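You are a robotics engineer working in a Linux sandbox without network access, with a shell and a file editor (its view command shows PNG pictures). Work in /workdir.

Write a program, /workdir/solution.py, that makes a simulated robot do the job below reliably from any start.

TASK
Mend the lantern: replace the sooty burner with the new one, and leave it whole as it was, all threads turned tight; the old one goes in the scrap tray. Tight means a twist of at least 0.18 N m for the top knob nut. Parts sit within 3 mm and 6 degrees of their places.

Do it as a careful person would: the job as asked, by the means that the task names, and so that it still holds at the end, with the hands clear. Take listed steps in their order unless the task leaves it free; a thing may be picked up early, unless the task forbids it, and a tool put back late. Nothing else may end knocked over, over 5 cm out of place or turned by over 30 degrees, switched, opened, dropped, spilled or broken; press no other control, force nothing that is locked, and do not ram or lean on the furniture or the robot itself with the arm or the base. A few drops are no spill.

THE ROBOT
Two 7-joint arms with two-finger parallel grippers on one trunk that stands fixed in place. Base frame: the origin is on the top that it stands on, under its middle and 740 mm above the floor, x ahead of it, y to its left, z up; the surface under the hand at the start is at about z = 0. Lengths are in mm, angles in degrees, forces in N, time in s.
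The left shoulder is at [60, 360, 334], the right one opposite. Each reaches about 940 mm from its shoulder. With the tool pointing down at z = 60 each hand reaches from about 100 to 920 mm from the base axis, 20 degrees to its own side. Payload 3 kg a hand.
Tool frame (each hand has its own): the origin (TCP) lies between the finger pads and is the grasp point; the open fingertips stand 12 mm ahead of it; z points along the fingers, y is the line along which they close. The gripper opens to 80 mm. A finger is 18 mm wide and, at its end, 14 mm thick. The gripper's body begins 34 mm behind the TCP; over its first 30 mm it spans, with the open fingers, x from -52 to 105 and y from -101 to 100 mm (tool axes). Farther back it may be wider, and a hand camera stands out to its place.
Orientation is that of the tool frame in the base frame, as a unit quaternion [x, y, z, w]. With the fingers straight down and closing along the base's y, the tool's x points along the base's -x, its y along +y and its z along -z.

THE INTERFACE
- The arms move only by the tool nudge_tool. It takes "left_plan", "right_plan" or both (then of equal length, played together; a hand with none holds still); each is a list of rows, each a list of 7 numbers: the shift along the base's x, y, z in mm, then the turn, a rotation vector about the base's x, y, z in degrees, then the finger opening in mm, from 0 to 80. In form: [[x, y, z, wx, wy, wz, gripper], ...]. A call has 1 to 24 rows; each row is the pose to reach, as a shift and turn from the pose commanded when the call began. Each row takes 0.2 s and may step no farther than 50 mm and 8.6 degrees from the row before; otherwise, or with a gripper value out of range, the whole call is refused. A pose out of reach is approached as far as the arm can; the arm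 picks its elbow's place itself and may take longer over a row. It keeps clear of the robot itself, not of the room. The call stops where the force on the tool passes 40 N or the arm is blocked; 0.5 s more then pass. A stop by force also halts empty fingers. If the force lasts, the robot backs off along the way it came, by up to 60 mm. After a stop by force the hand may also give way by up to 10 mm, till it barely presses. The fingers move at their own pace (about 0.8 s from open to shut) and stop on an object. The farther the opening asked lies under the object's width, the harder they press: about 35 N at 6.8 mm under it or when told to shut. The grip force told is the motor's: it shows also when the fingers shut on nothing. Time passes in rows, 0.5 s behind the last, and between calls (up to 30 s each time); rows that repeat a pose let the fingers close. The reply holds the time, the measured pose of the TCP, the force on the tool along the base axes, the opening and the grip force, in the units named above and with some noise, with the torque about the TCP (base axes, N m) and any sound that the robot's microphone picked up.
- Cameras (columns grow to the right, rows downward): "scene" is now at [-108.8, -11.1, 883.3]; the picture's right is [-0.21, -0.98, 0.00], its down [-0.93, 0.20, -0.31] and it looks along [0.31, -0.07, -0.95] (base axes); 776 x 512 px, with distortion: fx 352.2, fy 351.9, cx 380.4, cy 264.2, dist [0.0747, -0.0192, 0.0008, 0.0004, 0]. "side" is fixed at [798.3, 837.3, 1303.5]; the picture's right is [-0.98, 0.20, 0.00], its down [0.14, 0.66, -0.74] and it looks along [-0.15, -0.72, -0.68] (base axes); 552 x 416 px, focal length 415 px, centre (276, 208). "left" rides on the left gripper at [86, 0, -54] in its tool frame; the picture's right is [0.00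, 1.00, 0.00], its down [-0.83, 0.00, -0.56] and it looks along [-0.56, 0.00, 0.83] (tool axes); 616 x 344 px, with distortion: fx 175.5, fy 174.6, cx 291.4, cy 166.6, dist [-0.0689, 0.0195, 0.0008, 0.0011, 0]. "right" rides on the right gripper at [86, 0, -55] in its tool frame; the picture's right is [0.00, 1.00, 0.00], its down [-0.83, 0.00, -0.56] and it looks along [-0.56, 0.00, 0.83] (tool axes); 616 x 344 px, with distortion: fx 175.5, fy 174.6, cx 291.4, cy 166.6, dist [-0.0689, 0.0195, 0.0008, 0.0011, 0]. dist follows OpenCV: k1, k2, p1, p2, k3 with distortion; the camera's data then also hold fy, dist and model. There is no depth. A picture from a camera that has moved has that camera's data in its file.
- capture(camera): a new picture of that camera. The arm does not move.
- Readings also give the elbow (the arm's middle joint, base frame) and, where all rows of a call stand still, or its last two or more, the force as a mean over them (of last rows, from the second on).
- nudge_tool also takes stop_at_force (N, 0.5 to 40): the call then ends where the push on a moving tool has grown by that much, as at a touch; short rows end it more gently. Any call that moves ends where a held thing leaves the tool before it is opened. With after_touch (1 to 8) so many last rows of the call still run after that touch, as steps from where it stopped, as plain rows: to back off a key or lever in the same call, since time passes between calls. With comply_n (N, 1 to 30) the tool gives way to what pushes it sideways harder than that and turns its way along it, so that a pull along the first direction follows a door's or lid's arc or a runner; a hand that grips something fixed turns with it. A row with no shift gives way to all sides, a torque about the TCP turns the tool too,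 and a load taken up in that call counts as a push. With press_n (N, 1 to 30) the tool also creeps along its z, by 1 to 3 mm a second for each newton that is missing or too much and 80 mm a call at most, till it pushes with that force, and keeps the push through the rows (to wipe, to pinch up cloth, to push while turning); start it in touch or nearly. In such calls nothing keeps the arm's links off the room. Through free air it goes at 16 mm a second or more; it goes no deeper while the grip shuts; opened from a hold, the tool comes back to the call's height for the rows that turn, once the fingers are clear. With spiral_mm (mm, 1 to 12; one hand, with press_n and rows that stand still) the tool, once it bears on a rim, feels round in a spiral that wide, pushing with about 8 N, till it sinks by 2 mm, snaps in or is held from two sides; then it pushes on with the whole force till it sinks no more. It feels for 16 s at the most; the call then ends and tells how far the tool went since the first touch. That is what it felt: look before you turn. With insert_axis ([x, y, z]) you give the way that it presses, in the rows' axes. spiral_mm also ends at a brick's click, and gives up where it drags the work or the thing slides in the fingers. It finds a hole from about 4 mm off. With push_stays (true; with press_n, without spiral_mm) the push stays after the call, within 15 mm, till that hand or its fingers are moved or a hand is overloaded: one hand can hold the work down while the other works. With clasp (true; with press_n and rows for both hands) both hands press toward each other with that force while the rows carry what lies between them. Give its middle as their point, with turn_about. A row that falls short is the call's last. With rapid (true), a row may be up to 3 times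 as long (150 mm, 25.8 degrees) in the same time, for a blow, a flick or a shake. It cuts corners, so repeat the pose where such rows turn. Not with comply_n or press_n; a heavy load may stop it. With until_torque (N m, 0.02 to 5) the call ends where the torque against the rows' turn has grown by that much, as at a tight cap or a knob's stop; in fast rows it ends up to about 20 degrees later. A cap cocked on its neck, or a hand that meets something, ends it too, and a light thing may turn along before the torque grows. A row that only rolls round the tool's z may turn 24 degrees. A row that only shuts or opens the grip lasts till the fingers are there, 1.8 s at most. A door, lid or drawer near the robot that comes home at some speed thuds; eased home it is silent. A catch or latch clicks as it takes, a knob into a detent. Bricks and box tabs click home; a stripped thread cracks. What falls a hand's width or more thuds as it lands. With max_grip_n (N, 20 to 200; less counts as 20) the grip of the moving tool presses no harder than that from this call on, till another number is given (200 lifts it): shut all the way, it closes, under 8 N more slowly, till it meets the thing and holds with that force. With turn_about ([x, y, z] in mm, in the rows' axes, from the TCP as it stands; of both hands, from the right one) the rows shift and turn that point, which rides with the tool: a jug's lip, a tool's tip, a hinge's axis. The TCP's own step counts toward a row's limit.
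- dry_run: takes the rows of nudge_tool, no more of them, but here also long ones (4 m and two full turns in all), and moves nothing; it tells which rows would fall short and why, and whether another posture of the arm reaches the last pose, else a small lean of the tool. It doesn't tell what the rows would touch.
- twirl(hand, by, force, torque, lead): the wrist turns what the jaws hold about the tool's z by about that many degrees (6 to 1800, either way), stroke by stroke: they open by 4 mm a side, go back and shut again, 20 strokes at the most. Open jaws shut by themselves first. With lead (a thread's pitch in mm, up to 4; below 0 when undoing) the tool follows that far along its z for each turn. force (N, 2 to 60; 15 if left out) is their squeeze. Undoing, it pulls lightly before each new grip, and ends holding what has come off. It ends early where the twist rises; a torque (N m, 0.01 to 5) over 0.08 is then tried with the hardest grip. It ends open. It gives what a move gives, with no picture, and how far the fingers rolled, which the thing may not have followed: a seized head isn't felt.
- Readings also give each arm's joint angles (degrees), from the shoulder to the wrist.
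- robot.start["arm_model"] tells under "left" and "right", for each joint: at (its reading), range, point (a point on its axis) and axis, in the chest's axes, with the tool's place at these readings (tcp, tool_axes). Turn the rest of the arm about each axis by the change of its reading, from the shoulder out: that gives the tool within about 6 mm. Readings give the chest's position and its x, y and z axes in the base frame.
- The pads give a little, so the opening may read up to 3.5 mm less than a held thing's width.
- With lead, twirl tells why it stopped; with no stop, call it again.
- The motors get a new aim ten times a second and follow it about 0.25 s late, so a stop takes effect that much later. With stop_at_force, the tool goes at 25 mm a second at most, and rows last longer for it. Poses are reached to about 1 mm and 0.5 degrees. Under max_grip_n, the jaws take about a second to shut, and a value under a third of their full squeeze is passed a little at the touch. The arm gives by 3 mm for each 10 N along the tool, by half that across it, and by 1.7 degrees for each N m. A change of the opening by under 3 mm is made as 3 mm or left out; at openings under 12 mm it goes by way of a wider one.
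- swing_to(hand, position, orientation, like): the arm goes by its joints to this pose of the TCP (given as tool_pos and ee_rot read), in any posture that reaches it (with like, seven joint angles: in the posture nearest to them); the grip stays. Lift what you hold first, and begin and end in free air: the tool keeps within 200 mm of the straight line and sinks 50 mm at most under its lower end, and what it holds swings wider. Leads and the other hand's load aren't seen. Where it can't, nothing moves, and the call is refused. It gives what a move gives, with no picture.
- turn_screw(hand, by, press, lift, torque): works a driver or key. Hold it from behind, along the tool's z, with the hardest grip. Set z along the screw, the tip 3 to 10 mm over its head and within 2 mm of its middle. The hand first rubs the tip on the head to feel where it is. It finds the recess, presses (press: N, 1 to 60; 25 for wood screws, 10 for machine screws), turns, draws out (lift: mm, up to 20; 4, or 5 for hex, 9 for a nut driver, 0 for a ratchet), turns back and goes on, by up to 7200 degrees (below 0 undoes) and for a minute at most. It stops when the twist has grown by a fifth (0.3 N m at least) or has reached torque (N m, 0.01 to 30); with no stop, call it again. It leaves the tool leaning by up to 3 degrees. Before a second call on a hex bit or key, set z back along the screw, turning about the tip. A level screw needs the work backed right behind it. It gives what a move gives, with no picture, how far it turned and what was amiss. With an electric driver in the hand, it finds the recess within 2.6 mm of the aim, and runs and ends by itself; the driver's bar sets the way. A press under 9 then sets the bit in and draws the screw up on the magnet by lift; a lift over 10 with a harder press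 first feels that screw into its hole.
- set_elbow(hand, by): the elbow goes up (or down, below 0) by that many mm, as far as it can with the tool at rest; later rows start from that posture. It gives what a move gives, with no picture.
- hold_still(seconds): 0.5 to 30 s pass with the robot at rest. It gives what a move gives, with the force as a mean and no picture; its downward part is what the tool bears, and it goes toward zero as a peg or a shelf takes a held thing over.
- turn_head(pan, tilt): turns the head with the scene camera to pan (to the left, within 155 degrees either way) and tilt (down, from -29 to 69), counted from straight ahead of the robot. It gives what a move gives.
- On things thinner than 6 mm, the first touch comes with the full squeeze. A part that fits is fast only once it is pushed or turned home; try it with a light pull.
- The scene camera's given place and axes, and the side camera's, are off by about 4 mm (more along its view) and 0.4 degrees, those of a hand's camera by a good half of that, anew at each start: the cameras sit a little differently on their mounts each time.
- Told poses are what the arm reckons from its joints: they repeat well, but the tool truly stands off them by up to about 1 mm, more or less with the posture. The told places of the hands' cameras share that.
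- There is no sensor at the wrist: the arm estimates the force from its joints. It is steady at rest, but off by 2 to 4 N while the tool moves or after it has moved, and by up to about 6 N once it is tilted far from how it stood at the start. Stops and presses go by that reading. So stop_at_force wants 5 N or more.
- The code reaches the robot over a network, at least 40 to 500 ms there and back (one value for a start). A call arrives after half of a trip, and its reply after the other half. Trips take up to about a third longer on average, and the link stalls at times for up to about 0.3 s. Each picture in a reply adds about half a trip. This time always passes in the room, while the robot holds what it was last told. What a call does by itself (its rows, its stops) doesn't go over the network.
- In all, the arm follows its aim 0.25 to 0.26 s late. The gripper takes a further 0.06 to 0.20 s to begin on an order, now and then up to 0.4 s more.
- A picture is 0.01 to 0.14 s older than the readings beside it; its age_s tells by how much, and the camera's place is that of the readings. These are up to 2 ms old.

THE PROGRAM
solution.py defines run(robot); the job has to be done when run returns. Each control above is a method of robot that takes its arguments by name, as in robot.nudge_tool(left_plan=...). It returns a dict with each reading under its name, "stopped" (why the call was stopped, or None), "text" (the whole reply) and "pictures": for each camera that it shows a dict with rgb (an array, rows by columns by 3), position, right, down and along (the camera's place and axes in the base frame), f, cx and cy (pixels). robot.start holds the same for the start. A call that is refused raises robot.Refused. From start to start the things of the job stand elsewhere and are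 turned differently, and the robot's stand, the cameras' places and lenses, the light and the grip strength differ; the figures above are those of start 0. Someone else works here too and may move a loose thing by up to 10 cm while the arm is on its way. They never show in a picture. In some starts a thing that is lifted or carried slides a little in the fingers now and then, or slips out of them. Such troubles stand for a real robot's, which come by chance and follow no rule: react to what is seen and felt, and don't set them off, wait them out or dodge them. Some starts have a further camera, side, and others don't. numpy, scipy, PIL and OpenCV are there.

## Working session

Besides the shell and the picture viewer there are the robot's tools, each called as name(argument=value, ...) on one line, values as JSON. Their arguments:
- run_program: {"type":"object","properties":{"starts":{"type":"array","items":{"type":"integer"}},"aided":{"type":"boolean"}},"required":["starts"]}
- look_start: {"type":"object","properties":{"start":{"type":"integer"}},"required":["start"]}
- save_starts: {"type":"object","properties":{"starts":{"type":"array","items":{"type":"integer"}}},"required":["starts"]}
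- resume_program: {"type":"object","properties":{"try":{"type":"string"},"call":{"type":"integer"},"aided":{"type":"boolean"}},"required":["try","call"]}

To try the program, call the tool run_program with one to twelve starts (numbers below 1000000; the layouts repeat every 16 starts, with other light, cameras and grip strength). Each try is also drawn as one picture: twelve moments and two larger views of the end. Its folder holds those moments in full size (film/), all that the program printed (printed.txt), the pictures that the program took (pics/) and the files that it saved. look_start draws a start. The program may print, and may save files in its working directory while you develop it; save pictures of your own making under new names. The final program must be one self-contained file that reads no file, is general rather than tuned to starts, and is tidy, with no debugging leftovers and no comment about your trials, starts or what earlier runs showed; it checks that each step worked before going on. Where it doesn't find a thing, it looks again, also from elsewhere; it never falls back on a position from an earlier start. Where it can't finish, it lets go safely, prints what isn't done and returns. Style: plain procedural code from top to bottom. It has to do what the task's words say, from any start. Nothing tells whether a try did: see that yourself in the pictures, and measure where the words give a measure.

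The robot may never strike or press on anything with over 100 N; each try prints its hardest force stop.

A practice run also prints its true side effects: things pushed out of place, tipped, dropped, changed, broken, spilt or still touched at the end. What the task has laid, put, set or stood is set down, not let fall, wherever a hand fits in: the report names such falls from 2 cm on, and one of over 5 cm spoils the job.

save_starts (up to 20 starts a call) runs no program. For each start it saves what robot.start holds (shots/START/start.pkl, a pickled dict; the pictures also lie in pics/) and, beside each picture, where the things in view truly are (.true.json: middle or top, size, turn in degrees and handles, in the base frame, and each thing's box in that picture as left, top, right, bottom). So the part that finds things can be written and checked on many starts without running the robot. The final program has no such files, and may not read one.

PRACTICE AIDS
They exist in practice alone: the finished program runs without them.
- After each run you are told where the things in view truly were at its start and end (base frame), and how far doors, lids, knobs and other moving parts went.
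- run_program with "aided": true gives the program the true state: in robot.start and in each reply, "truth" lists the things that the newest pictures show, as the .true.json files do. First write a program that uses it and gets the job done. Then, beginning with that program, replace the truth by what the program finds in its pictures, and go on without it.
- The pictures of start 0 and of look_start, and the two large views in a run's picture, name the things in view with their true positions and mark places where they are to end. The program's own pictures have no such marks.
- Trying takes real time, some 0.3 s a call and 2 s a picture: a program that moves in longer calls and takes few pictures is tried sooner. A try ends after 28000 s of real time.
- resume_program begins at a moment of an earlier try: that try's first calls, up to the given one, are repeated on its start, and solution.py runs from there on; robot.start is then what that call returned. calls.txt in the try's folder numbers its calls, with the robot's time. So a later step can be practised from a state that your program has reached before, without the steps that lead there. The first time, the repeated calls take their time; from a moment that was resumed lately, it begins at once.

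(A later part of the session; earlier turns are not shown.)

```bash
cd /workdir; cat src/p9_job.py
```

```text
# ---------------------------------------------------------------- handling the parts


def free_spots(world, name):
    """Places on the table with room for the part, and what it costs to go there.

    A part that had fallen over wants more room, and a place where it has not lain before.
    """
    part, (x, y) = PARTS[name], world['table'].T
    blocks = np.vstack([value for key, value in world['blocks'].items() if key != name] + [FEET])
    room = block_distances(np.column_stack([x, y, 0 * x]), blocks).min(1) - part['radius']
    away = np.hypot(x - world['where']['lantern'][0], y - world['where']['lantern'][1])
    free = (room > 22) & (away > 95 + part['radius'])
    spots = np.column_stack([x, y, np.tile([0, 0, 0, part['radius'], part['height']], (len(x), 1))])
    for other, balls in world['kept free'].items():
        if name not in WHOLE or WHOLE.index(other) < WHOLE.index(name):
            free &= (block_distances(balls[:, :3], spots) - balls[:, 3:]).min(0) > 0
    costs = away / 120 + np.maximum((130 if name in world['loose'] else 45) - room, 0) / 12
    for place in world['lain at'].get(name, []) if name in world['loose'] else ():
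        costs += 8 * (np.hypot(x - place[0], y - place[1]) < 60)
    return x[free], y[free], costs[free]


def spot_visits(x, y, costs, steps, headings):
    """Chains and their costs for all pairs of a place and a heading."""
    count = len(headings)
    return visits(np.repeat(x, count), np.repeat(y, count), steps, np.tile(headings, len(x))), np.repeat(costs, count)


def clear_height(part):
    """How high the TCP has to be for the held part to pass over the rod."""
    return max(TRAVEL_HEIGHT, ROD_TOP + 17 + part['grip'])


def lantern_steps(name):
    """The steps of a visit to the lantern: where the rod shows beside the held part, over it, and down."""
    part = PARTS[name]
    return [(part['aside'], clear_height(part), part['tilt']), (part['back'], clear_height(part), part['tilt']),
            (part['back'], part['seat'] + part['grip'], part['tilt'])]


def table_steps(name, foot=0):
    part = PARTS[name]
    return [(part['back'], foot + part['grip'] + 55, part['tilt']), (part['back'], foot + part['grip'], part['tilt'])]


def lantern_errand(world, name, first=0):
    return visits(*world['where']['lantern'][:2], lantern_steps(name)[first:]), 0


def table_errand(world, name):
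    x, y, foot = world['where'][name]
    return visits(x, y, table_steps(name, foot)), 0


def parking_errand(world, name):
    return spot_visits(*free_spots(world, name), table_steps(name), HEADINGS[::3])


def tray_errand(world):
    """The hand stands steeper over the tray, to clear its rim."""
    x, y, _ = world['where']['tray']
    chains = np.vstack([visits(x + dx, y + dy, [(0, 130, tilt), (0, TRAY_FLOOR + 33, tilt)], HEADINGS[::2])
                        for tilt in (38, 20) for dx, dy in ((0, 0), (8, 8), (8, -8))])
    return chains, (38 - chains[:, 0, 4]) / 4 + np.hypot(chains[:, 0, 0] - x, chains[:, 0, 1] - y) / 6


def without(world, names):
    """The world as it will be with these things out of the way."""
    return dict(world, blocks={key: value for key, value in world['blocks'].items() if key not in names})


def side_spots(world, name):
    """Places from which a hand can take the part to the lantern: x, y, costs and the balls of that arm there."""
    part, bare = PARTS[name], without(world, [name] + (world['stack'] if 'sooty burner' in world['stack'] else []))
    hand = best_hand(bare, open_gap(part), lantern_errand(world, name), parking_errand(world, name))[0]
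    chains, costs = promising(bare, hand, *parking_errand(world, name), open_gap(part))
    if len(chains):
        q, rooms, numbers = high_postures(dict(bare, joints=REST), hand, chains, costs, open_gap(part), None, 400)
    if len(chains) == 0 or len(q) == 0:
        return [], [], [], []
    ends = chains[numbers, -1]
    descents = np.stack([at_height(ends, SWING_HEIGHT), ends], 1)
    low = follow(dict(bare, joints=REST), hand, q, descents, open_gap(part))[0]
    centres, radii, link = arm_balls(hand, low, open_gap(part))
    radii = np.broadcast_to(radii + np.where(link == 8, 5, 14) + AMPLE, centres.shape[:2])
    x, y, heading = ends[:, 0], ends[:, 1], np.radians(ends[:, 3])
    return (x + part['back'] * np.cos(heading), y + part['back'] * np.sin(heading),
            costs[numbers] + np.maximum(2 * AMPLE - rooms, 0), np.dstack([centres, radii]))


def reserve(world):
    """Keep places free for the parts that need most room, with room for the arm that handles them."""
    plans = []
    for attempt in range(5):
        plan, worst = dict(world, hand='left', **{'kept free': dict(world['kept free'])}), 0
        for name in ('mantle', 'globe', 'shade'):
            x, y, costs, balls = side_spots(plan, name)
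            if len(x):
                best = np.argmin(costs + world['dice'].uniform(0, 3 * attempt, len(x)))
                plan['kept free'][name] = np.vstack([balls[best], [x[best], y[best], 20, PARTS[name]['radius'] + 25]])
            worst = max(worst, costs[best] if len(x) else 99)
        plans.append((worst, plan['kept free']))
        if worst < 2 * AMPLE:
            break
    world['kept free'] = min(plans, key=lambda plan: plan[0])[1]


def over(world, place, back, z):
    """The pose at a height that brings the TCP to a place, or that far short of it."""
    heading = np.radians(here(world)[3])
    return here(world, x=place[0] - back * np.cos(heading), y=place[1] - back * np.sin(heading), z=z)


def feel_down(world, z, wanted, mm=5, force=6):
    """Sink toward z and give the height reached; a stop above the wanted height has to come twice."""
    x, y = here(world)[:2]
    reached = np.inf
    for _ in range(4):
        glide(world, [here(world, x=x, y=y, z=z)], mm, stop_at_force=force)
        last, reached = reached, tool(world, world['hand'])[0][2]
        if reached <= wanted or reached > last - 0.8:
            break
    return reached


def grasp(world, name, z):
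    """Sink to the height z around the part and shut the fingers; gives whether they hold it."""
    part = PARTS[name]
    glide(world, [here(world, z=min(here(world)[2], z + 28))], 30)
    if feel_down(world, z, z + 1.5) < z + 3:
        for _ in range(2):
            excess = set_gap(world, part['width'] - 8, max_grip_n=part['squeeze']) - part['width']
            if -4.5 < excess < 2.5:
                return True
            set_gap(world, open_gap(part))
            if excess < 0:
                break
            glide(world, [here(world, z=here(world)[2] + 2)])
    glide(world, [here(world, z=max(z + 55, TRAVEL_HEIGHT if name in world['stack'] else 0))], 25)
    return False


def lift(world, name):
    """Raise the grasped part off the rod or the table."""
    on_rod = name in world['stack']
    world['held'] = name
    forget(world, name)
    z = clear_height(PARTS[name]) if on_rod else here(world)[2] + 40
    if not glide(world, [here(world, z=z)], 14):
        raise Trouble('the %s does not come free' % name)


def let_go(world, z):
    """Open the fingers around the part and rise to the height z."""
    name, world['held'], width = world['held'], None, world['reply'][world['hand'] + '_finger_gap']
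    set_gap(world, np.clip(width + 12, open_gap(PARTS[name]), 80))
    glide(world, [here(world, z=z)], 25)


def turning_costs(world, name, wanted):
    """What each heading costs: the wanted one least, those that have failed most."""
    costs = sum(12. * (np.abs(wrapped(HEADINGS - heading)) < 25) for heading in world['failed'].get(name, []))
    return costs + (0 * HEADINGS if wanted is None else np.minimum(np.abs(wrapped(HEADINGS - wanted)) / 3, 9))


def fail(world, name):
    world['failed'].setdefault(name, []).append(here(world)[3])
    raise Missed(name)


def take(world, name):
    """Pick a part from the lantern or from the table."""
    part = PARTS[name]
    world['gap'][world['hand']], world['steps'] = open_gap(part), table_steps(name)
    chains = (lantern_errand(world, name, 1) if name in world['stack'] else table_errand(world, name))[0]
    chain = visit(world, chains, turning_costs(world, name, world['left at'].get(name)))
    if not still_there(world, name):
        raise Missed(name)
    x, y, foot = world['where'][name]
    glide(world, [over(world, (x, y), part['back'], chain[0, 2])])
    if not grasp(world, name, foot + part['grip']):
        fail(world, name)
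    world['taken at'][name] = world['taken at'].get(name, 0) + here(world)[3] - world['left at'].pop(name, 0)
    lift(world, name)


def set_down(world, z):
    """Lower the held part till it stands, which it should with the TCP at z, and let go of it.

    If it meets something far higher up, another place is tried first.
    """
    glide(world, [here(world, z=z + 16)], 25)
    if feel_down(world, z - 7, z + 2, 1.5) > z + 14 and 'table' not in world['failed']:
        world['table'] = world['table'][np.linalg.norm(world['table'] - here(world)[:2], axis=1) > 50]
        glide(world, [here(world, z=max(here(world)[2], z + 55))], 25)
        fail(world, 'table')
    let_go(world, z + 55)


def park(world, name, spots=None):
    """Stand the held part on the best of the spots (x, y, costs), or on any free place of the table."""
    visit(world, *spot_visits(*(spots or free_spots(world, name)), world['steps'], HEADINGS[::3]))
    back, z, _ = world['steps'][-1]
    set_down(world, z)
    record(world, name, *over(world, here(world), -back, 0)[:2], 0)
    world['left at'][name] = here(world)[3]
    world['kept free'].pop(name, None)
    if name not in world['loose']:
        still_there(world, name)


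def line_up(world, name, chains, costs=0):
    """Bring the held part over the rod; gives the height of the TCP over the part's foot."""
    chain = visit(world, chains, costs)
    if not still_there(world, 'lantern'):
        raise Missed('lantern')
    offset = world['offset']
    if offset is None:
        world['stuck'] = True
        raise Missed(name)
    glide(world, [over(world, world['where']['lantern'] - offset, 0, chain[0, 2])], 30)
    glide(world, [here(world, z=ROD_TOP + 5 - offset[2])], 20)
    return -offset[2]


def feel_for_hole(world, mm):
    """Let the hand feel round in a spiral till the held part slips down the rod; gives the height reached."""
    nudge(world, rows_to(world, np.array([here(world)] * 2)), press_n=5, spiral_mm=mm, insert_axis=[0, 0, -1])
    aim_here(world, world['hand'])
    check_held(world)
    return here(world)[2]


def thread(world, name):
    """Put the held part over the rod and down to its seat.  It may catch at the tip and at the foot of the thread."""
    part = PARTS[name]
    costs = turning_costs(world, 'rod', world['taken at'][name] if name in COVERS else None)
    hang = line_up(world, name, lantern_errand(world, name)[0], costs)
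    seat, reached = part['seat'] + hang, here(world)[2]
    for _ in range(6):
        for z, mm in ((ROD_TOP - 14 + hang, 2), (seat + 6, 5), (seat - 4, 1.5)):
            if reached > z + 1.5:
                reached = feel_down(world, z, np.inf, mm)
            if reached > z + 1.5:
                break
        if reached > seat + 2.5:
            reached = feel_for_hole(world, 3 if reached - hang + part['height'] > ROD_TOP - 1 else 1.5)
        if reached <= seat + 2.5:
            let_go(world, clear_height(part))
            return put_on(world, name)
    glide(world, [here(world, z=clear_height(part))], 14)
    world['stuck'] = 'rod' in world['failed']
    fail(world, 'rod')


def find_loose(world, name, on_rod=True):
    """Find a part that has left the fingers: on the table, in the tray or on the rod, whichever way up.

    A part that seems to be on the rod counts as raised, so that the fingers have to find it there.
    """
    view, place, lantern = look(world, world['hand']), here(world)[:2], world['where']['lantern']
    forget(world, name)
    world['left at'].pop(name, None)
    world['failed'].pop(name, None)
    if sight(world, view, name, place, 250, True):
        return
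    fits = WHOLE.index(name.replace('sooty ', '')) == len(world['stack'])
    if on_rod and fits and np.linalg.norm(place - lantern[:2]) < 200:
        with suppress(Blocked):
            visit(world, *lantern_errand(world, name, 1))
        view, seat = look(world, world['hand']), PARTS[name]['seat']
        heights = [seat + THREAD_LENGTH] if name == 'nut' else [seat + 0.1, LEDGE]
        scores = [spot(view, [(name, z)], lantern, 5, [(0, 0, 0)])[1] - 0.2 * (z == LEDGE) for z in heights]
        if max(scores) > ON_ROD:
            return put_on(world, name, heights[np.argmax(scores)] - seat)
    search(world, name, place, 300, True)


def scrap(world, name):
    """Lay the held burner in the tray."""
    aside = visit(world, *tray_errand(world))[0, :3] - world['where']['tray']
    if not still_there(world, 'tray'):
        raise Missed('tray')
    glide(world, [over(world, world['where']['tray'] + aside, 0, 130)])
    set_down(world, TRAY_FLOOR + 33)
    if not sight(world, look(world, world['hand']), name, here(world), NEAR):
        find_loose(world, name, on_rod=False)


def visit_by_stand(world, chains, costs):
    """Visit a part that may lie on or beside the stand, which is so low that the hand can feel its way."""
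    blocks = world['blocks']
    world['blocks'] = without(world, ['stand'])['blocks']
    try:
        return visit(world, chains, costs)
    finally:
        world['blocks'] = blocks


def pick_anyhow(world, name, goals):
    """Pick a part from the table with the hand and tilt that suit both it and the goals (x, y, costs)."""
    part, (x, y, foot), options = PARTS[name], world['where'][name], []
    gap, grip, widths = open_gap(part), part['grip'], (part['width'] - 5, part['width'] + 3)
    if 'burner' in name:  # it may stand aslant, so it is taken lower down
        gap, grip, widths = 58, 18, (16, 40)
    costs, low = turning_costs(world, name, None), without(world, ['stand'])
    for back, tilt in ((2, 44), (4, 53), (2, 25), (0, 8), (0, -18)):
        source = visits(x, y, [(back, foot + grip + 60, tilt), (back, foot + grip, tilt)])
        steps = [(back, grip + 60, tilt), (back, grip, tilt)]
        for hand in (world['hand'], OTHER[world['hand']]):
            room = min(room_for(low, hand, source, costs, gap), 2 * AMPLE)
            onward = room > SCANT and room_for(world, hand, *spot_visits(*goals, steps, HEADINGS[::3]), gap) > 0
            options.append((room + 10 * onward - len(options) / 4 - world['doubt'][hand] / 2, hand, source, steps))
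        if max(option[0] for option in options) > 10 + AMPLE:
            break
    _, hand, source, world['steps'] = max(options, key=lambda option: option[0])
    use(world, hand)
    world['gap'][hand] = gap
    visit_by_stand(world, source, costs)
    if not still_there(world, name):
        raise Missed(name)
    x, y, foot = world['where'][name]
    glide(world, [over(world, (x, y), world['steps'][0][0], foot + grip + dz) for dz in (60, 24)], 30)
< truncated lines 325-395 >
...visits(x, y, costs, world['steps'], HEADINGS[::3])
        if room_for(world, world['hand'], *goals, open_gap(PARTS[name])) > 0:
            park(world, name, (x, y, costs))
            place = world['where'][name]
            world['kept free'][name] = balls[(np.hypot(x - place[0], y - place[1]) + costs / 10).argmin()]
            del world['left at'][name]
            return
        free_x, free_y, _ = free_spots(world, name)
        park(world, name, (free_x, free_y, np.hypot(free_x - x[0], free_y - y[0]) / 30))
    raise Blocked('the %s could not be brought within reach' % name)


def make_room(world, name):
    """Each third time that the hands have failed to get at a part, move one of its neighbours away."""
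    place, doubt = world['where'][name][:2], sum(world['doubt'].values())
    apart = {other: np.linalg.norm(world['where'][other][:2] - place) - PARTS[other]['radius'] - PARTS[other]['height']
             for other in WHOLE if other not in [name, *world['stack']] and not fallen(world, other)}
    other = min(apart, key=lambda key: apart[key] + world['dice'].uniform(0, doubt), default=None)
    if doubt and doubt % (3 * DOUBT) == 0 and other and apart[other] < 130:
        x, y, costs = free_spots(world, other)
        spots = x, y, costs + np.maximum(260 - np.hypot(x - place[0], y - place[1]), 0) / 8
        pick_anyhow(world, other, spots)
        park(world, other, spots)
        world['doubt'] = dict.fromkeys(SIDE, 0)


def fetch(world, name):
    """Take a part from the table with a hand that can bring it to the lantern."""
    make_room(world, name)
    for attempt in range(2):
        hand, room = best_hand(world, open_gap(PARTS[name]), table_errand(world, name), lantern_errand(world, name))
        if name == 'nut':
            turner = nut_stroke(world, ('left', 'right'))[0]
            if room_for(world, turner, *table_errand(world, name), open_gap(PARTS[name])) > 0:
                hand = turner
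        if room > SCANT or attempt:
            break
        relay(world, name)
    use(world, hand)
    take(world, name)
    world['kept free'].pop(name, None)


# ---------------------------------------------------------------- the nut


def nut_visits(world, half, way):
    """Chains that come down on the nut and turn by twice half, to the left (way 1) or to the right (-1)."""
    chains = visits(*world['where']['lantern'][:2], [(0, TRAVEL_HEIGHT, 0), (0, NUT_GRIP + 0.1, 0), (0, NUT_GRIP, 0)])
    chains[..., 3] += way * half * np.array([-1, -1, 1])
    return chains


def nut_stroke(world, hands):
    """The hand for the nut and half the longest stroke that it has room for."""
    options = []
    for half in (87, 65, 45, 30, 18):
        for hand in hands:
            room = room_for(world, hand, nut_visits(world, half, 1), 0, 40) - world['doubt'][hand]
            if room >= AMPLE + 2:
                return hand, half
            options.append((room, hand, half))
    return max(options)[1:]


def stroke(world, angle, degrees=22, **options):
    """Grip the nut and turn it by the angle, in rows of that many degrees; gives how far it turned."""
    hand, part, before = world['hand'], PARTS['nut'], here(world)
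    gap = world['gap'][hand] = part['width'] - 8
    poses = between(before, before + [0, 0, PITCH * angle / 360, angle, 0], 45, degrees)[:23]
    rows = np.vstack([[0, 0, 0, 0, 0, 0, gap], rows_to(world, poses)])
    reply = nudge(world, rows, max_grip_n=part['squeeze'], **options)
    after = poses[-1]
    if reply['stopped'] or 'out of reach' in reply['text']:
        aim_here(world, hand)
        after[3] = before[3] + angle / 2 + wrapped(here(world)[3] - before[3] - angle / 2)
    if 'press_n' in options:
        after[2] = tool(world, hand)[0][2] - GIVE * reply[hand + '_wrist_force'][2]
    aim_at(world, after)
    if abs(reply[hand + '_finger_gap'] - part['width']) > 4:
        world['held'] = None
        raise Dropped('nut')
    return abs(after[3] - before[3])


def release(world):
    """Ease the press on the nut and open the fingers; gives the twist that they bore."""
    hand = world['hand']
    torque, eased = world['reply'][hand + '_torque'][2], here(world, z=tool(world, hand)[0][2])
    rows = rows_to(world, np.array([eased, eased]))
    world['held'], world['gap'][hand], rows[1, 6] = None, 40, 40
    nudge(world, rows)
    aim_at(world, eased)
    return torque - world['reply'][hand + '_torque'][2]


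def go_back(world, start, z, half, way):
    """Come to the start of the next stroke, which is planned anew if the elbow has drifted."""
    hand, start = world['hand'], at_height(start, z)
    centred = start + [0, 0, 0, way * half + wrapped(here(world)[3] - start[3] - way * half), 0]
    nudge(world, rows_to(world, np.vstack([centred, between(centred, start, 45, 22)])))
    aim_at(world, at_height(start, tool(world, hand)[0][2]))
    if abs(here(world)[2] - z) > 1.5:
        glide(world, [start])
    swept = np.array([[start, start + [0, 0, 0, 2 * half * way, 0]]])
    if follow(world, hand, world['joints'][hand][None], swept, 40)[1][0] < min(0, world['stroke room'] - 3):
        glide(world, [here(world, z=TRAVEL_HEIGHT)], 25)
        visit(world, nut_visits(world, half, way))
        glide(world, [here(world, x=start[0], y=start[1]), here(world, x=start[0], y=start[1], z=z + 18)], 30)
        feel_down(world, z, z + 1.5)
        return stroke_start(world, half, way)
    return start


def stroke_start(world, half, way):
    """Take the pose as the start of the strokes, and note how much room they have."""
    start = here(world, tilt=0)
    glide(world, [start])
    swept = np.array([[start, start + [0, 0, 0, 2 * half * way, 0]]])
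    world['stroke room'] = follow(world, world['hand'], world['joints'][world['hand']][None], swept, 40)[1][0]
    return start


def comes_free(world):
    """Pull lightly on the held nut; if the lantern hangs on it, go down again."""
    hand, z = world['hand'], here(world)[2]
    before = world['robot'].hold_still(seconds=0.5)[hand + '_wrist_force'][2]
    free = glide(world, [here(world, z=z + 7)], 2.5, stop_at_force=7)
    if free and world['robot'].hold_still(seconds=0.5)[hand + '_wrist_force'][2] > before - 4:
        return True
    glide(world, [here(world, z=z)], 3)
    return False


def unscrew(world, half):
    """Undo the nut and lift it off.  The first turn is made under pressure, so that the lantern stays."""
    world['gap'][world['hand']], world['steps'] = 50, table_steps('nut')
    visit(world, nut_visits(world, half, 1))
    if not still_there(world, 'nut'):
        raise Missed('lantern')
    glide(world, [over(world, world['where']['nut'], 0, TRAVEL_HEIGHT)])
    if not grasp(world, 'nut', NUT_GRIP):
        raise Missed('nut')
    start, due = stroke_start(world, half, 1), THREAD_TURN + 140
    turned = stroke(world, min(2 * half, 50), 8, press_n=11)
    for _ in range(150):
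        if turned >= due - 1:
            if comes_free(world):
                return lift(world, 'nut')
            due += 2 * half
        if due > 2 * THREAD_TURN:
            break
        release(world)
        start = go_back(world, start, NUT_GRIP + min(THREAD_LENGTH, PITCH * turned / 360), half, 1)
        turned += stroke(world, max(10, (due - turned - 0.5) % (2 * half) + 0.5))
    raise Trouble('the nut does not come off')


def seat_nut(world, half):
    """Find the rod's tip with the held nut: where it fits, it sinks 2 mm lower than beside it."""
    hang = line_up(world, 'nut', nut_visits(world, half, -1))
    aim, axes = here(world), tool_axes(here(world))
    glide(world, [aim + [*(4 * axes[:, 1]), 0, 0]])
    rim = feel_down(world, ROD_TOP + hang - 7, ROD_TOP + hang + 1.5, 1.5)
    for k in range(50 if rim > ROD_TOP + hang - 5 else 0):
        hop = aim + [*(np.sqrt(k) * axes[:, :2] @ [0.65 * np.cos(2.4 * k), 0.42 * np.sin(2.4 * k)]), 0, 0]
        poses = [here(world, z=rim + 2.5)] + [at_height(hop, rim + dz) for dz in (2.5, 2.5, 0.5, -1, -2.5)]
        nudge(world, rows_to(world, np.array(poses)))
        aim_at(world, poses[-1])
        check_held(world)
        reached = tool(world, world['hand'])[0][2]
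        if reached < rim - 1.2:
            return
        rim = max(rim, reached - 0.3)
    if comes_free(world):
        glide(world, [here(world, z=TRAVEL_HEIGHT)], 14)
        world['stuck'] = 'rod' in world['failed']
        fail(world, 'rod')


def screw_on(world, half):
    """Set the nut on the rod and run it down, pressing to keep the lantern still.  The last strokes are short."""
    seat_nut(world, half)
    start, turned, twists = stroke_start(world, half, -1), 0, [0, 0]
    put_on(world, 'nut')
    while world['twist'] < TIGHT + 0.08 and len(twists) < 150 and turned < THREAD_TURN + 1100:
        angle = min(2 * half, THREAD_TURN - 70 - turned)
        turned += stroke(world, -20, 4, press_n=11) if angle < 20 else stroke(world, -angle, press_n=8)
        twists.append(release(world) * (angle < 20))
        world['twist'] = max(np.mean(twists[-3:]), np.mean(twists[-2:]) - 0.05)  # single readings are noisy
        start = go_back(world, start, NUT_GRIP + max(0, THREAD_LENGTH - PITCH * turned / 360), half, -1)
    glide(world, [here(world, z=TRAVEL_HEIGHT)], 25)


# ---------------------------------------------------------------- the job


def begin(robot):
    """What the program knows, about the arms, about the things, and about how the job is going."""
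    world = {'robot': robot, 'dice': np.random.default_rng(0), 'hand': 'left', 'held': None, 'joints': {}, 'pose': {},
             'aim': {}, 'gap': dict.fromkeys(SIDE, 80), 'mount': {}, 'mount errors': {'left': [], 'right': []},
             'scene shift': np.zeros(3), 'where': {}, 'stance': {}, 'blocks': {}, 'refuted': {}, 'kept free': {},
             'stack': ['sooty burner'] + WHOLE[1:], 'raised': 0, 'left at': {}, 'taken at': {}, 'prepared': False,
             'refused': {'left': [], 'right': []}, 'loose': set(), 'lain at': {}, 'tight': False,
             'twist': 0, 'stuck': False, 'failed': {}, 'doubt': dict.fromkeys(SIDE, 0)}
    note(world, robot.start)
    for hand in SIDE:
        aim_here(world, hand)
    return world


def prepare(world):
    """Bring the new burner within reach and keep room for the parts that need most."""
    if sum(world['doubt'].values()) < 4 * DOUBT:
        relay(world, 'burner')
    reserve(world)
    world['prepared'] = True


def pick_next(world):
    """Take the part whose turn it is."""
    stack = world['stack']
    for name in [name for name in PARTS if name not in stack and not (name == 'sooty burner' and scrapped(world))]:
        if name in world['loose']:
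            return inspect(world, name)
        if fallen(world, name):
            make_room(world, name)
            return pick_fallen(world, name)
    if not world['prepared']:
        return prepare(world)
    if 'sooty burner' not in stack and not world['raised'] and stack != WHOLE:
        if scrapped(world):
            return fetch(world, WHOLE[len(stack)])
        return pick_anyhow(world, 'sooty burner', [[value] for value in (*world['where']['tray'][:2], 0)])
    name = stack[-1]
    if world['raised'] and name in world['failed']:
        return find_loose(world, name, on_rod=False)
    if name == 'nut' and not world['raised']:
        hand, half = nut_stroke(world, ('left', 'right'))
        use(world, hand)
        return unscrew(world, half)
    onward = tray_errand(world) if name == 'sooty burner' else parking_errand(world, name)
    use(world, best_hand(world, open_gap(PARTS[name]), lantern_errand(world, name), onward)[0])
    take(world, name)


def place_held(world):
    """Put the held part where it belongs at this stage."""
    name = world['held']
    if name == 'sooty burner':
        scrap(world, name)
    elif not scrapped(world) or name != WHOLE[len(world['stack'])] or world['steps'] != table_steps(name):
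        park(world, name)
    elif name == 'nut':
        screw_on(world, nut_stroke(world, [world['hand']])[1])
    else:
        thread(world, name)


def next_step(world):
    """Pick or place a part.  A part that cannot be brought to its place is put down, to be gripped anew."""
    name = world['held']
    try:
        if name is None:
            pick_next(world)
        elif world['stuck']:
            world['stuck'] = False
            park(world, name)
        else:
            place_held(world)
            world['doubt'], world['failed'] = dict.fromkeys(SIDE, 0), {}
    except Blocked:
        world['doubt'][world['hand']] += DOUBT
        world['stuck'] = world['held'] is not None
        if world['doubt'][world['hand']] > DOUBT and world['kept free']:
            world['kept free'].popitem()
        raise
    except Dropped as dropped:
        name, world['stuck'] = str(dropped), False
        set_gap(world, open_gap(PARTS[name]))
        glide(world, [here(world, z=max(here(world)[2], clear_height(PARTS[name])))], 25)
        find_loose(world, name)
        raise


def finish(world):
    """Take the hand away and see that the lantern stands whole."""
    whole = sight(world, look(world, world['hand']), 'lantern', world['where']['lantern'], NEAR)
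    rise(world)
    if not whole:
        raise Trouble('the lantern does not look whole')


def mend(world):
    """Go step by step till the lantern is whole and its nut tight."""
    survey(world)
    setbacks = 0
    while setbacks < 30 and world['reply']['time_s'] < 4000:
        if world['stack'] == WHOLE and world['twist'] >= TIGHT:
            return finish(world)
        try:
            next_step(world)
        except (Missed, world['robot'].Refused):
            setbacks += 1
    raise Trouble('there were too many setbacks')


def let_go_safely(world):
    """Stand what the hand holds on the table, or else on what is under it, and bring the hand up."""
    name = world['held']
    if name and np.linalg.norm(here(world)[:2] - world['where']['lantern'][:2]) > 12:
        with suppress(Trouble, Missed):
            park(world, name)
    if world['held']:
        feel_down(world, 25, np.inf)
        world['held'] = None
    set_gap(world, min(80, world['reply'][world['hand'] + '_finger_gap'] + 24))
    glide(world, [here(world, z=max(here(world)[2], TRAVEL_HEIGHT + 35))], 25)


def run(robot):
    """Do the job, and say what is left undone."""
    world = begin(robot)
    try:
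        mend(world)
    except (Trouble, Missed, robot.Refused) as trouble:
        print('Stopped:', trouble)
        with suppress(robot.Refused):
            let_go_safely(world)
    left = [] if scrapped(world) else ['the old burner is not in the scrap tray']
    left += ['the %s is not on the lantern' % name for name in WHOLE if name not in world['stack']]
    left += [] if world['twist'] >= TIGHT or 'sooty burner' in world['stack'] else ['the nut is not tight']
    print('Not done: ' + '; '.join(left) if left else 'The lantern is mended.')
```

```bash
cd /workdir; for s in $(seq 600 611); do echo -n "$s: $(ls runs/042_start$s/pics/*.png | wc -l) pics; "; cmp -s solution.py runs/042_start$s/solution.py && echo same || echo differs; done; ls runs/042_start609/pics | tr '\n' ' ' | cut -c1-1500; echo; grep -c . runs/042_start602/calls.txt; cat runs/042_start609/pics/$(ls runs/042_start609/pics | grep json | tail -1) | head -c 700; echo; awk '{ $1=""; $2=""; $3=""; print }' runs/042_start6*/calls.txt | sort | uniq -c
```

```text
600: 47 pics; same
601: 42 pics; same
602: 45 pics; same
603: 38 pics; same
604: 38 pics; same
605: 50 pics; same
606: 40 pics; same
607: 46 pics; same
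608: 38 pics; same
609: 38 pics; same
610: 38 pics; same
611: 38 pics; same
000_left.json 000_left.png 000_right.json 000_right.png 000_scene.json 000_scene.png 000_side.json 000_side.png 006_scene.json 006_scene.png 013_right.json 013_right.png 020_right.json 020_right.png 041_right.json 041_right.png 052_left.json 052_left.png 124_left.json 124_left.png 127_left.json 127_left.png 143_left.json 143_left.png 146_left.json 146_left.png 162_left.json 162_left.png 165_left.json 165_left.png 181_left.json 181_left.png 188_left.json 188_left.png 203_left.json 203_left.png 206_left.json 206_left.png 223_left.json 223_left.png 227_left.json 227_left.png 238_left.json 238_left.png 246_left.json 246_left.png 252_left.json 252_left.png 262_left.json 262_left.png 280_left.json 280_left.png 291_left.json 291_left.png 305_left.json 305_left.png 314_left.json 314_left.png 329_left.json 329_left.png 339_left.json 339_left.png 351_left.json 351_left.png 360_left.json 360_left.png 376_left.json 376_left.png 385_left.json 385_left.png 399_left.json 399_left.png 408_left.json 408_left.png 475_left.json 475_left.png 

804
{"position": [88.4, -128.8, 299.6], "right": [0.4737, 0.8806, -0.0016], "down": [0.727, -0.39, 0.5651], "along": [0.497, -0.2689, -0.825], "f": 175.5, "cx": 291.4, "cy": 166.6, "fy": 174.6, "dist": [-0.0689, 0.0195, 0.0008, 0.0011, 0], "model": "radial", "age_s": 0.032}
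    450    capture
    440    dry_run
     24    hold_still
   4922    nudge_tool
    412    swing_to
```

```bash
cd /workdir; cat dev/build.sh; ls dev | tr '\n' ' '; sed -n 1,60p src/p0_head.py
```

```text
#!/bin/bash
# build.sh aided|logged|final [out]
cd /workdir; OUT=${2:-solution.py}
case $1 in
 aided) set -f; F="src/p[0-9]*.py dev/aided.py dev/hooks.py";;
 logged) set -f; F="src/p[0-9]*.py dev/hooks.py";;
 drops) set -f; F="src/p[0-9]*.py dev/hooks.py dev/drop_cfg.py dev/drops.py";;
 topple) set -f; F="src/p[0-9]*.py dev/hooks.py dev/top_cfg.py dev/topple.py";;
 final) set -f; F="src/p[0-9]*.py";;
esac
python3 - $OUT $F <<'P'
import sys,glob
parts=[open(f).read().strip('\n') for a in sys.argv[2:] for f in sorted(glob.glob(a))]
open(sys.argv[1],'w').write('\n\n\n'.join(parts)+'\n')
P
python3 -m py_compile $OUT && wc -l $OUT
__pycache__ aided.py an1.py an2.py an3.py an4.py body0.py build.sh d1.py d2.py d3.py d4.py d5.py data.py drawarm.py drop_cfg.py drops.py e1.py e2.py e3.py e4.py e5.py e6.py e7.py ed.py errs.py fall.py hooks.py hop.py kin.py last.sh layouts.py lib0.py log.txt mock.py mock2.py mock3.py mock_b.py mont.py mot0.py moves.py seg.sh shots.pkl shots.py show.sh slips.py sol_mock.py sol_mock_b.py t1.py t10.py t11.py t12.py t13.py t14.py t15.py t16.py t2.py t3.py t4.py t5.py t6.py t7.py t8.py t9.py thr.py top_cfg.py topple.py tp.sh tw.py tw2.py tw3.py u1.py u10.py u11.py u12.py u13.py u14.py u15.py u16.py u17.py u18.py u19.py u2.py u20.py u21.py u22.py u3.py u4.py u5.py u6.py u7.py u8.py u9.py v1.py v10.py v11.py v12.py v13.py v14.py v15.py v16.py v17.py v18.py v19.py v2.py v20.py v3.py v4.py v5.py v6.py v7.py v8.py v9.py vis0.py w.py why.py x1.py x2.py x3.py x4.py yaw.py """Mend the lantern: take it apart, change the burner, put it together and tighten the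 nut.

Lengths are in mm, angles in degrees.  A pose is (x, y, z, heading, tilt): the fingers point
toward the heading, raised from straight down by the tilt, with the hand camera on top.
"""
from contextlib import suppress
from functools import partial

import cv2
import numpy as np
from scipy.sparse.csgraph import dijkstra
from scipy.spatial.transform import Rotation


class Trouble(Exception):
    """The job cannot go on."""


class Missed(Exception):
    """A step did not work, or a thing was not where it had been: the step has to be planned anew."""


class Dropped(Missed):
    """A part has left the fingers."""


class Blocked(Missed):
    """The working arm has no clear way."""


# The parts on the lantern's rod, from the top down.  seat: height of the foot on the lantern;
# grip: height of the TCP over the foot; back: how far the TCP stays short of the axis, so that the
# rod clears the hand camera; aside: how far short of the rod the camera sees it past the held part;
# width: what the fingers close on; squeeze: their force in N.
PART_KEYS = ('seat', 'height', 'radius', 'grip', 'back', 'aside', 'tilt', 'width', 'squeeze')
PARTS = {name: dict(zip(PART_KEYS, values)) for name, values in {
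    'nut': (190, 21, 15, 18, 0, 0, 0, 28.2, 60),
    'shade': (160, 30, 62, 32.5, 0, 96, 30, 39.1, 30),
    'chimney': (149, 23, 25, 20, 0, 50, 30, 49, 25),
    'shield': (145, 17, 33, 20.5, 0, 57, 30, 22, 30),
    'globe': (75, 70, 29, 63, 0, 82, 50, 57.4, 20),
    'mantle': (99, 36, 14, 27, 0, 55, 50, 26, 20),
    'sooty burner': (75, 24, 17, 28.5, 3, 46, 61, 20.1, 30),
    'burner': (75, 24, 17, 28.5, 3, 82, 61, 20.1, 30)}.items()}
COVERS = ['shade', 'chimney', 'shield', 'globe', 'mantle']
WHOLE = ['burner'] + COVERS[::-1] + ['nut']
ROD_TOP, LEDGE = 198, 188  # the rod's tip, and the foot of its thread
PITCH, THREAD_LENGTH, THREAD_TURN = 1, 6, 2160
TRAY_FLOOR, STAND_TOP = 4, 9
NUT_GRIP = PARTS['nut']['seat'] + PARTS['nut']['grip']
TIGHT = 0.18
GIVE = 0.3  # how far the arm gives along the tool, in mm for each newton
```

```bash
cd /workdir; mkdir -p sheets; cat > dev/sheet.py <<'E'
import sys,glob,os,cv2,numpy as np
run=sys.argv[1]
for s in sys.argv[2:]:
    F=[f for f in sorted(glob.glob('runs/%s_start%s/pics/*.png'%(run,s))) if not os.path.basename(f).startswith('000')]
    T=[]
    for f in F:
        im=cv2.imread(f)
        if 'scene' not in f: im=im[10:300,130:460]
        im=cv2.resize(im,(198,174),interpolation=cv2.INTER_AREA)
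        cv2.putText(im,os.path.basename(f)[:5],(2,14),0,0.5,(0,255,255),1); T.append(im)
    while len(T)%8: T.append(0*T[0])
    cv2.imwrite('sheets/%s_%s.png'%(run,s),np.vstack([np.hstack(T[i:i+8]) for i in range(0,len(T),8)]))
E
python3 dev/sheet.py 042 $(seq 600 611); ls sheets
```

```text
042_600.png
042_601.png
042_602.png
042_603.png
042_604.png
042_605.png
042_606.png
042_607.png
042_608.png
042_609.png
042_610.png
042_611.png
```

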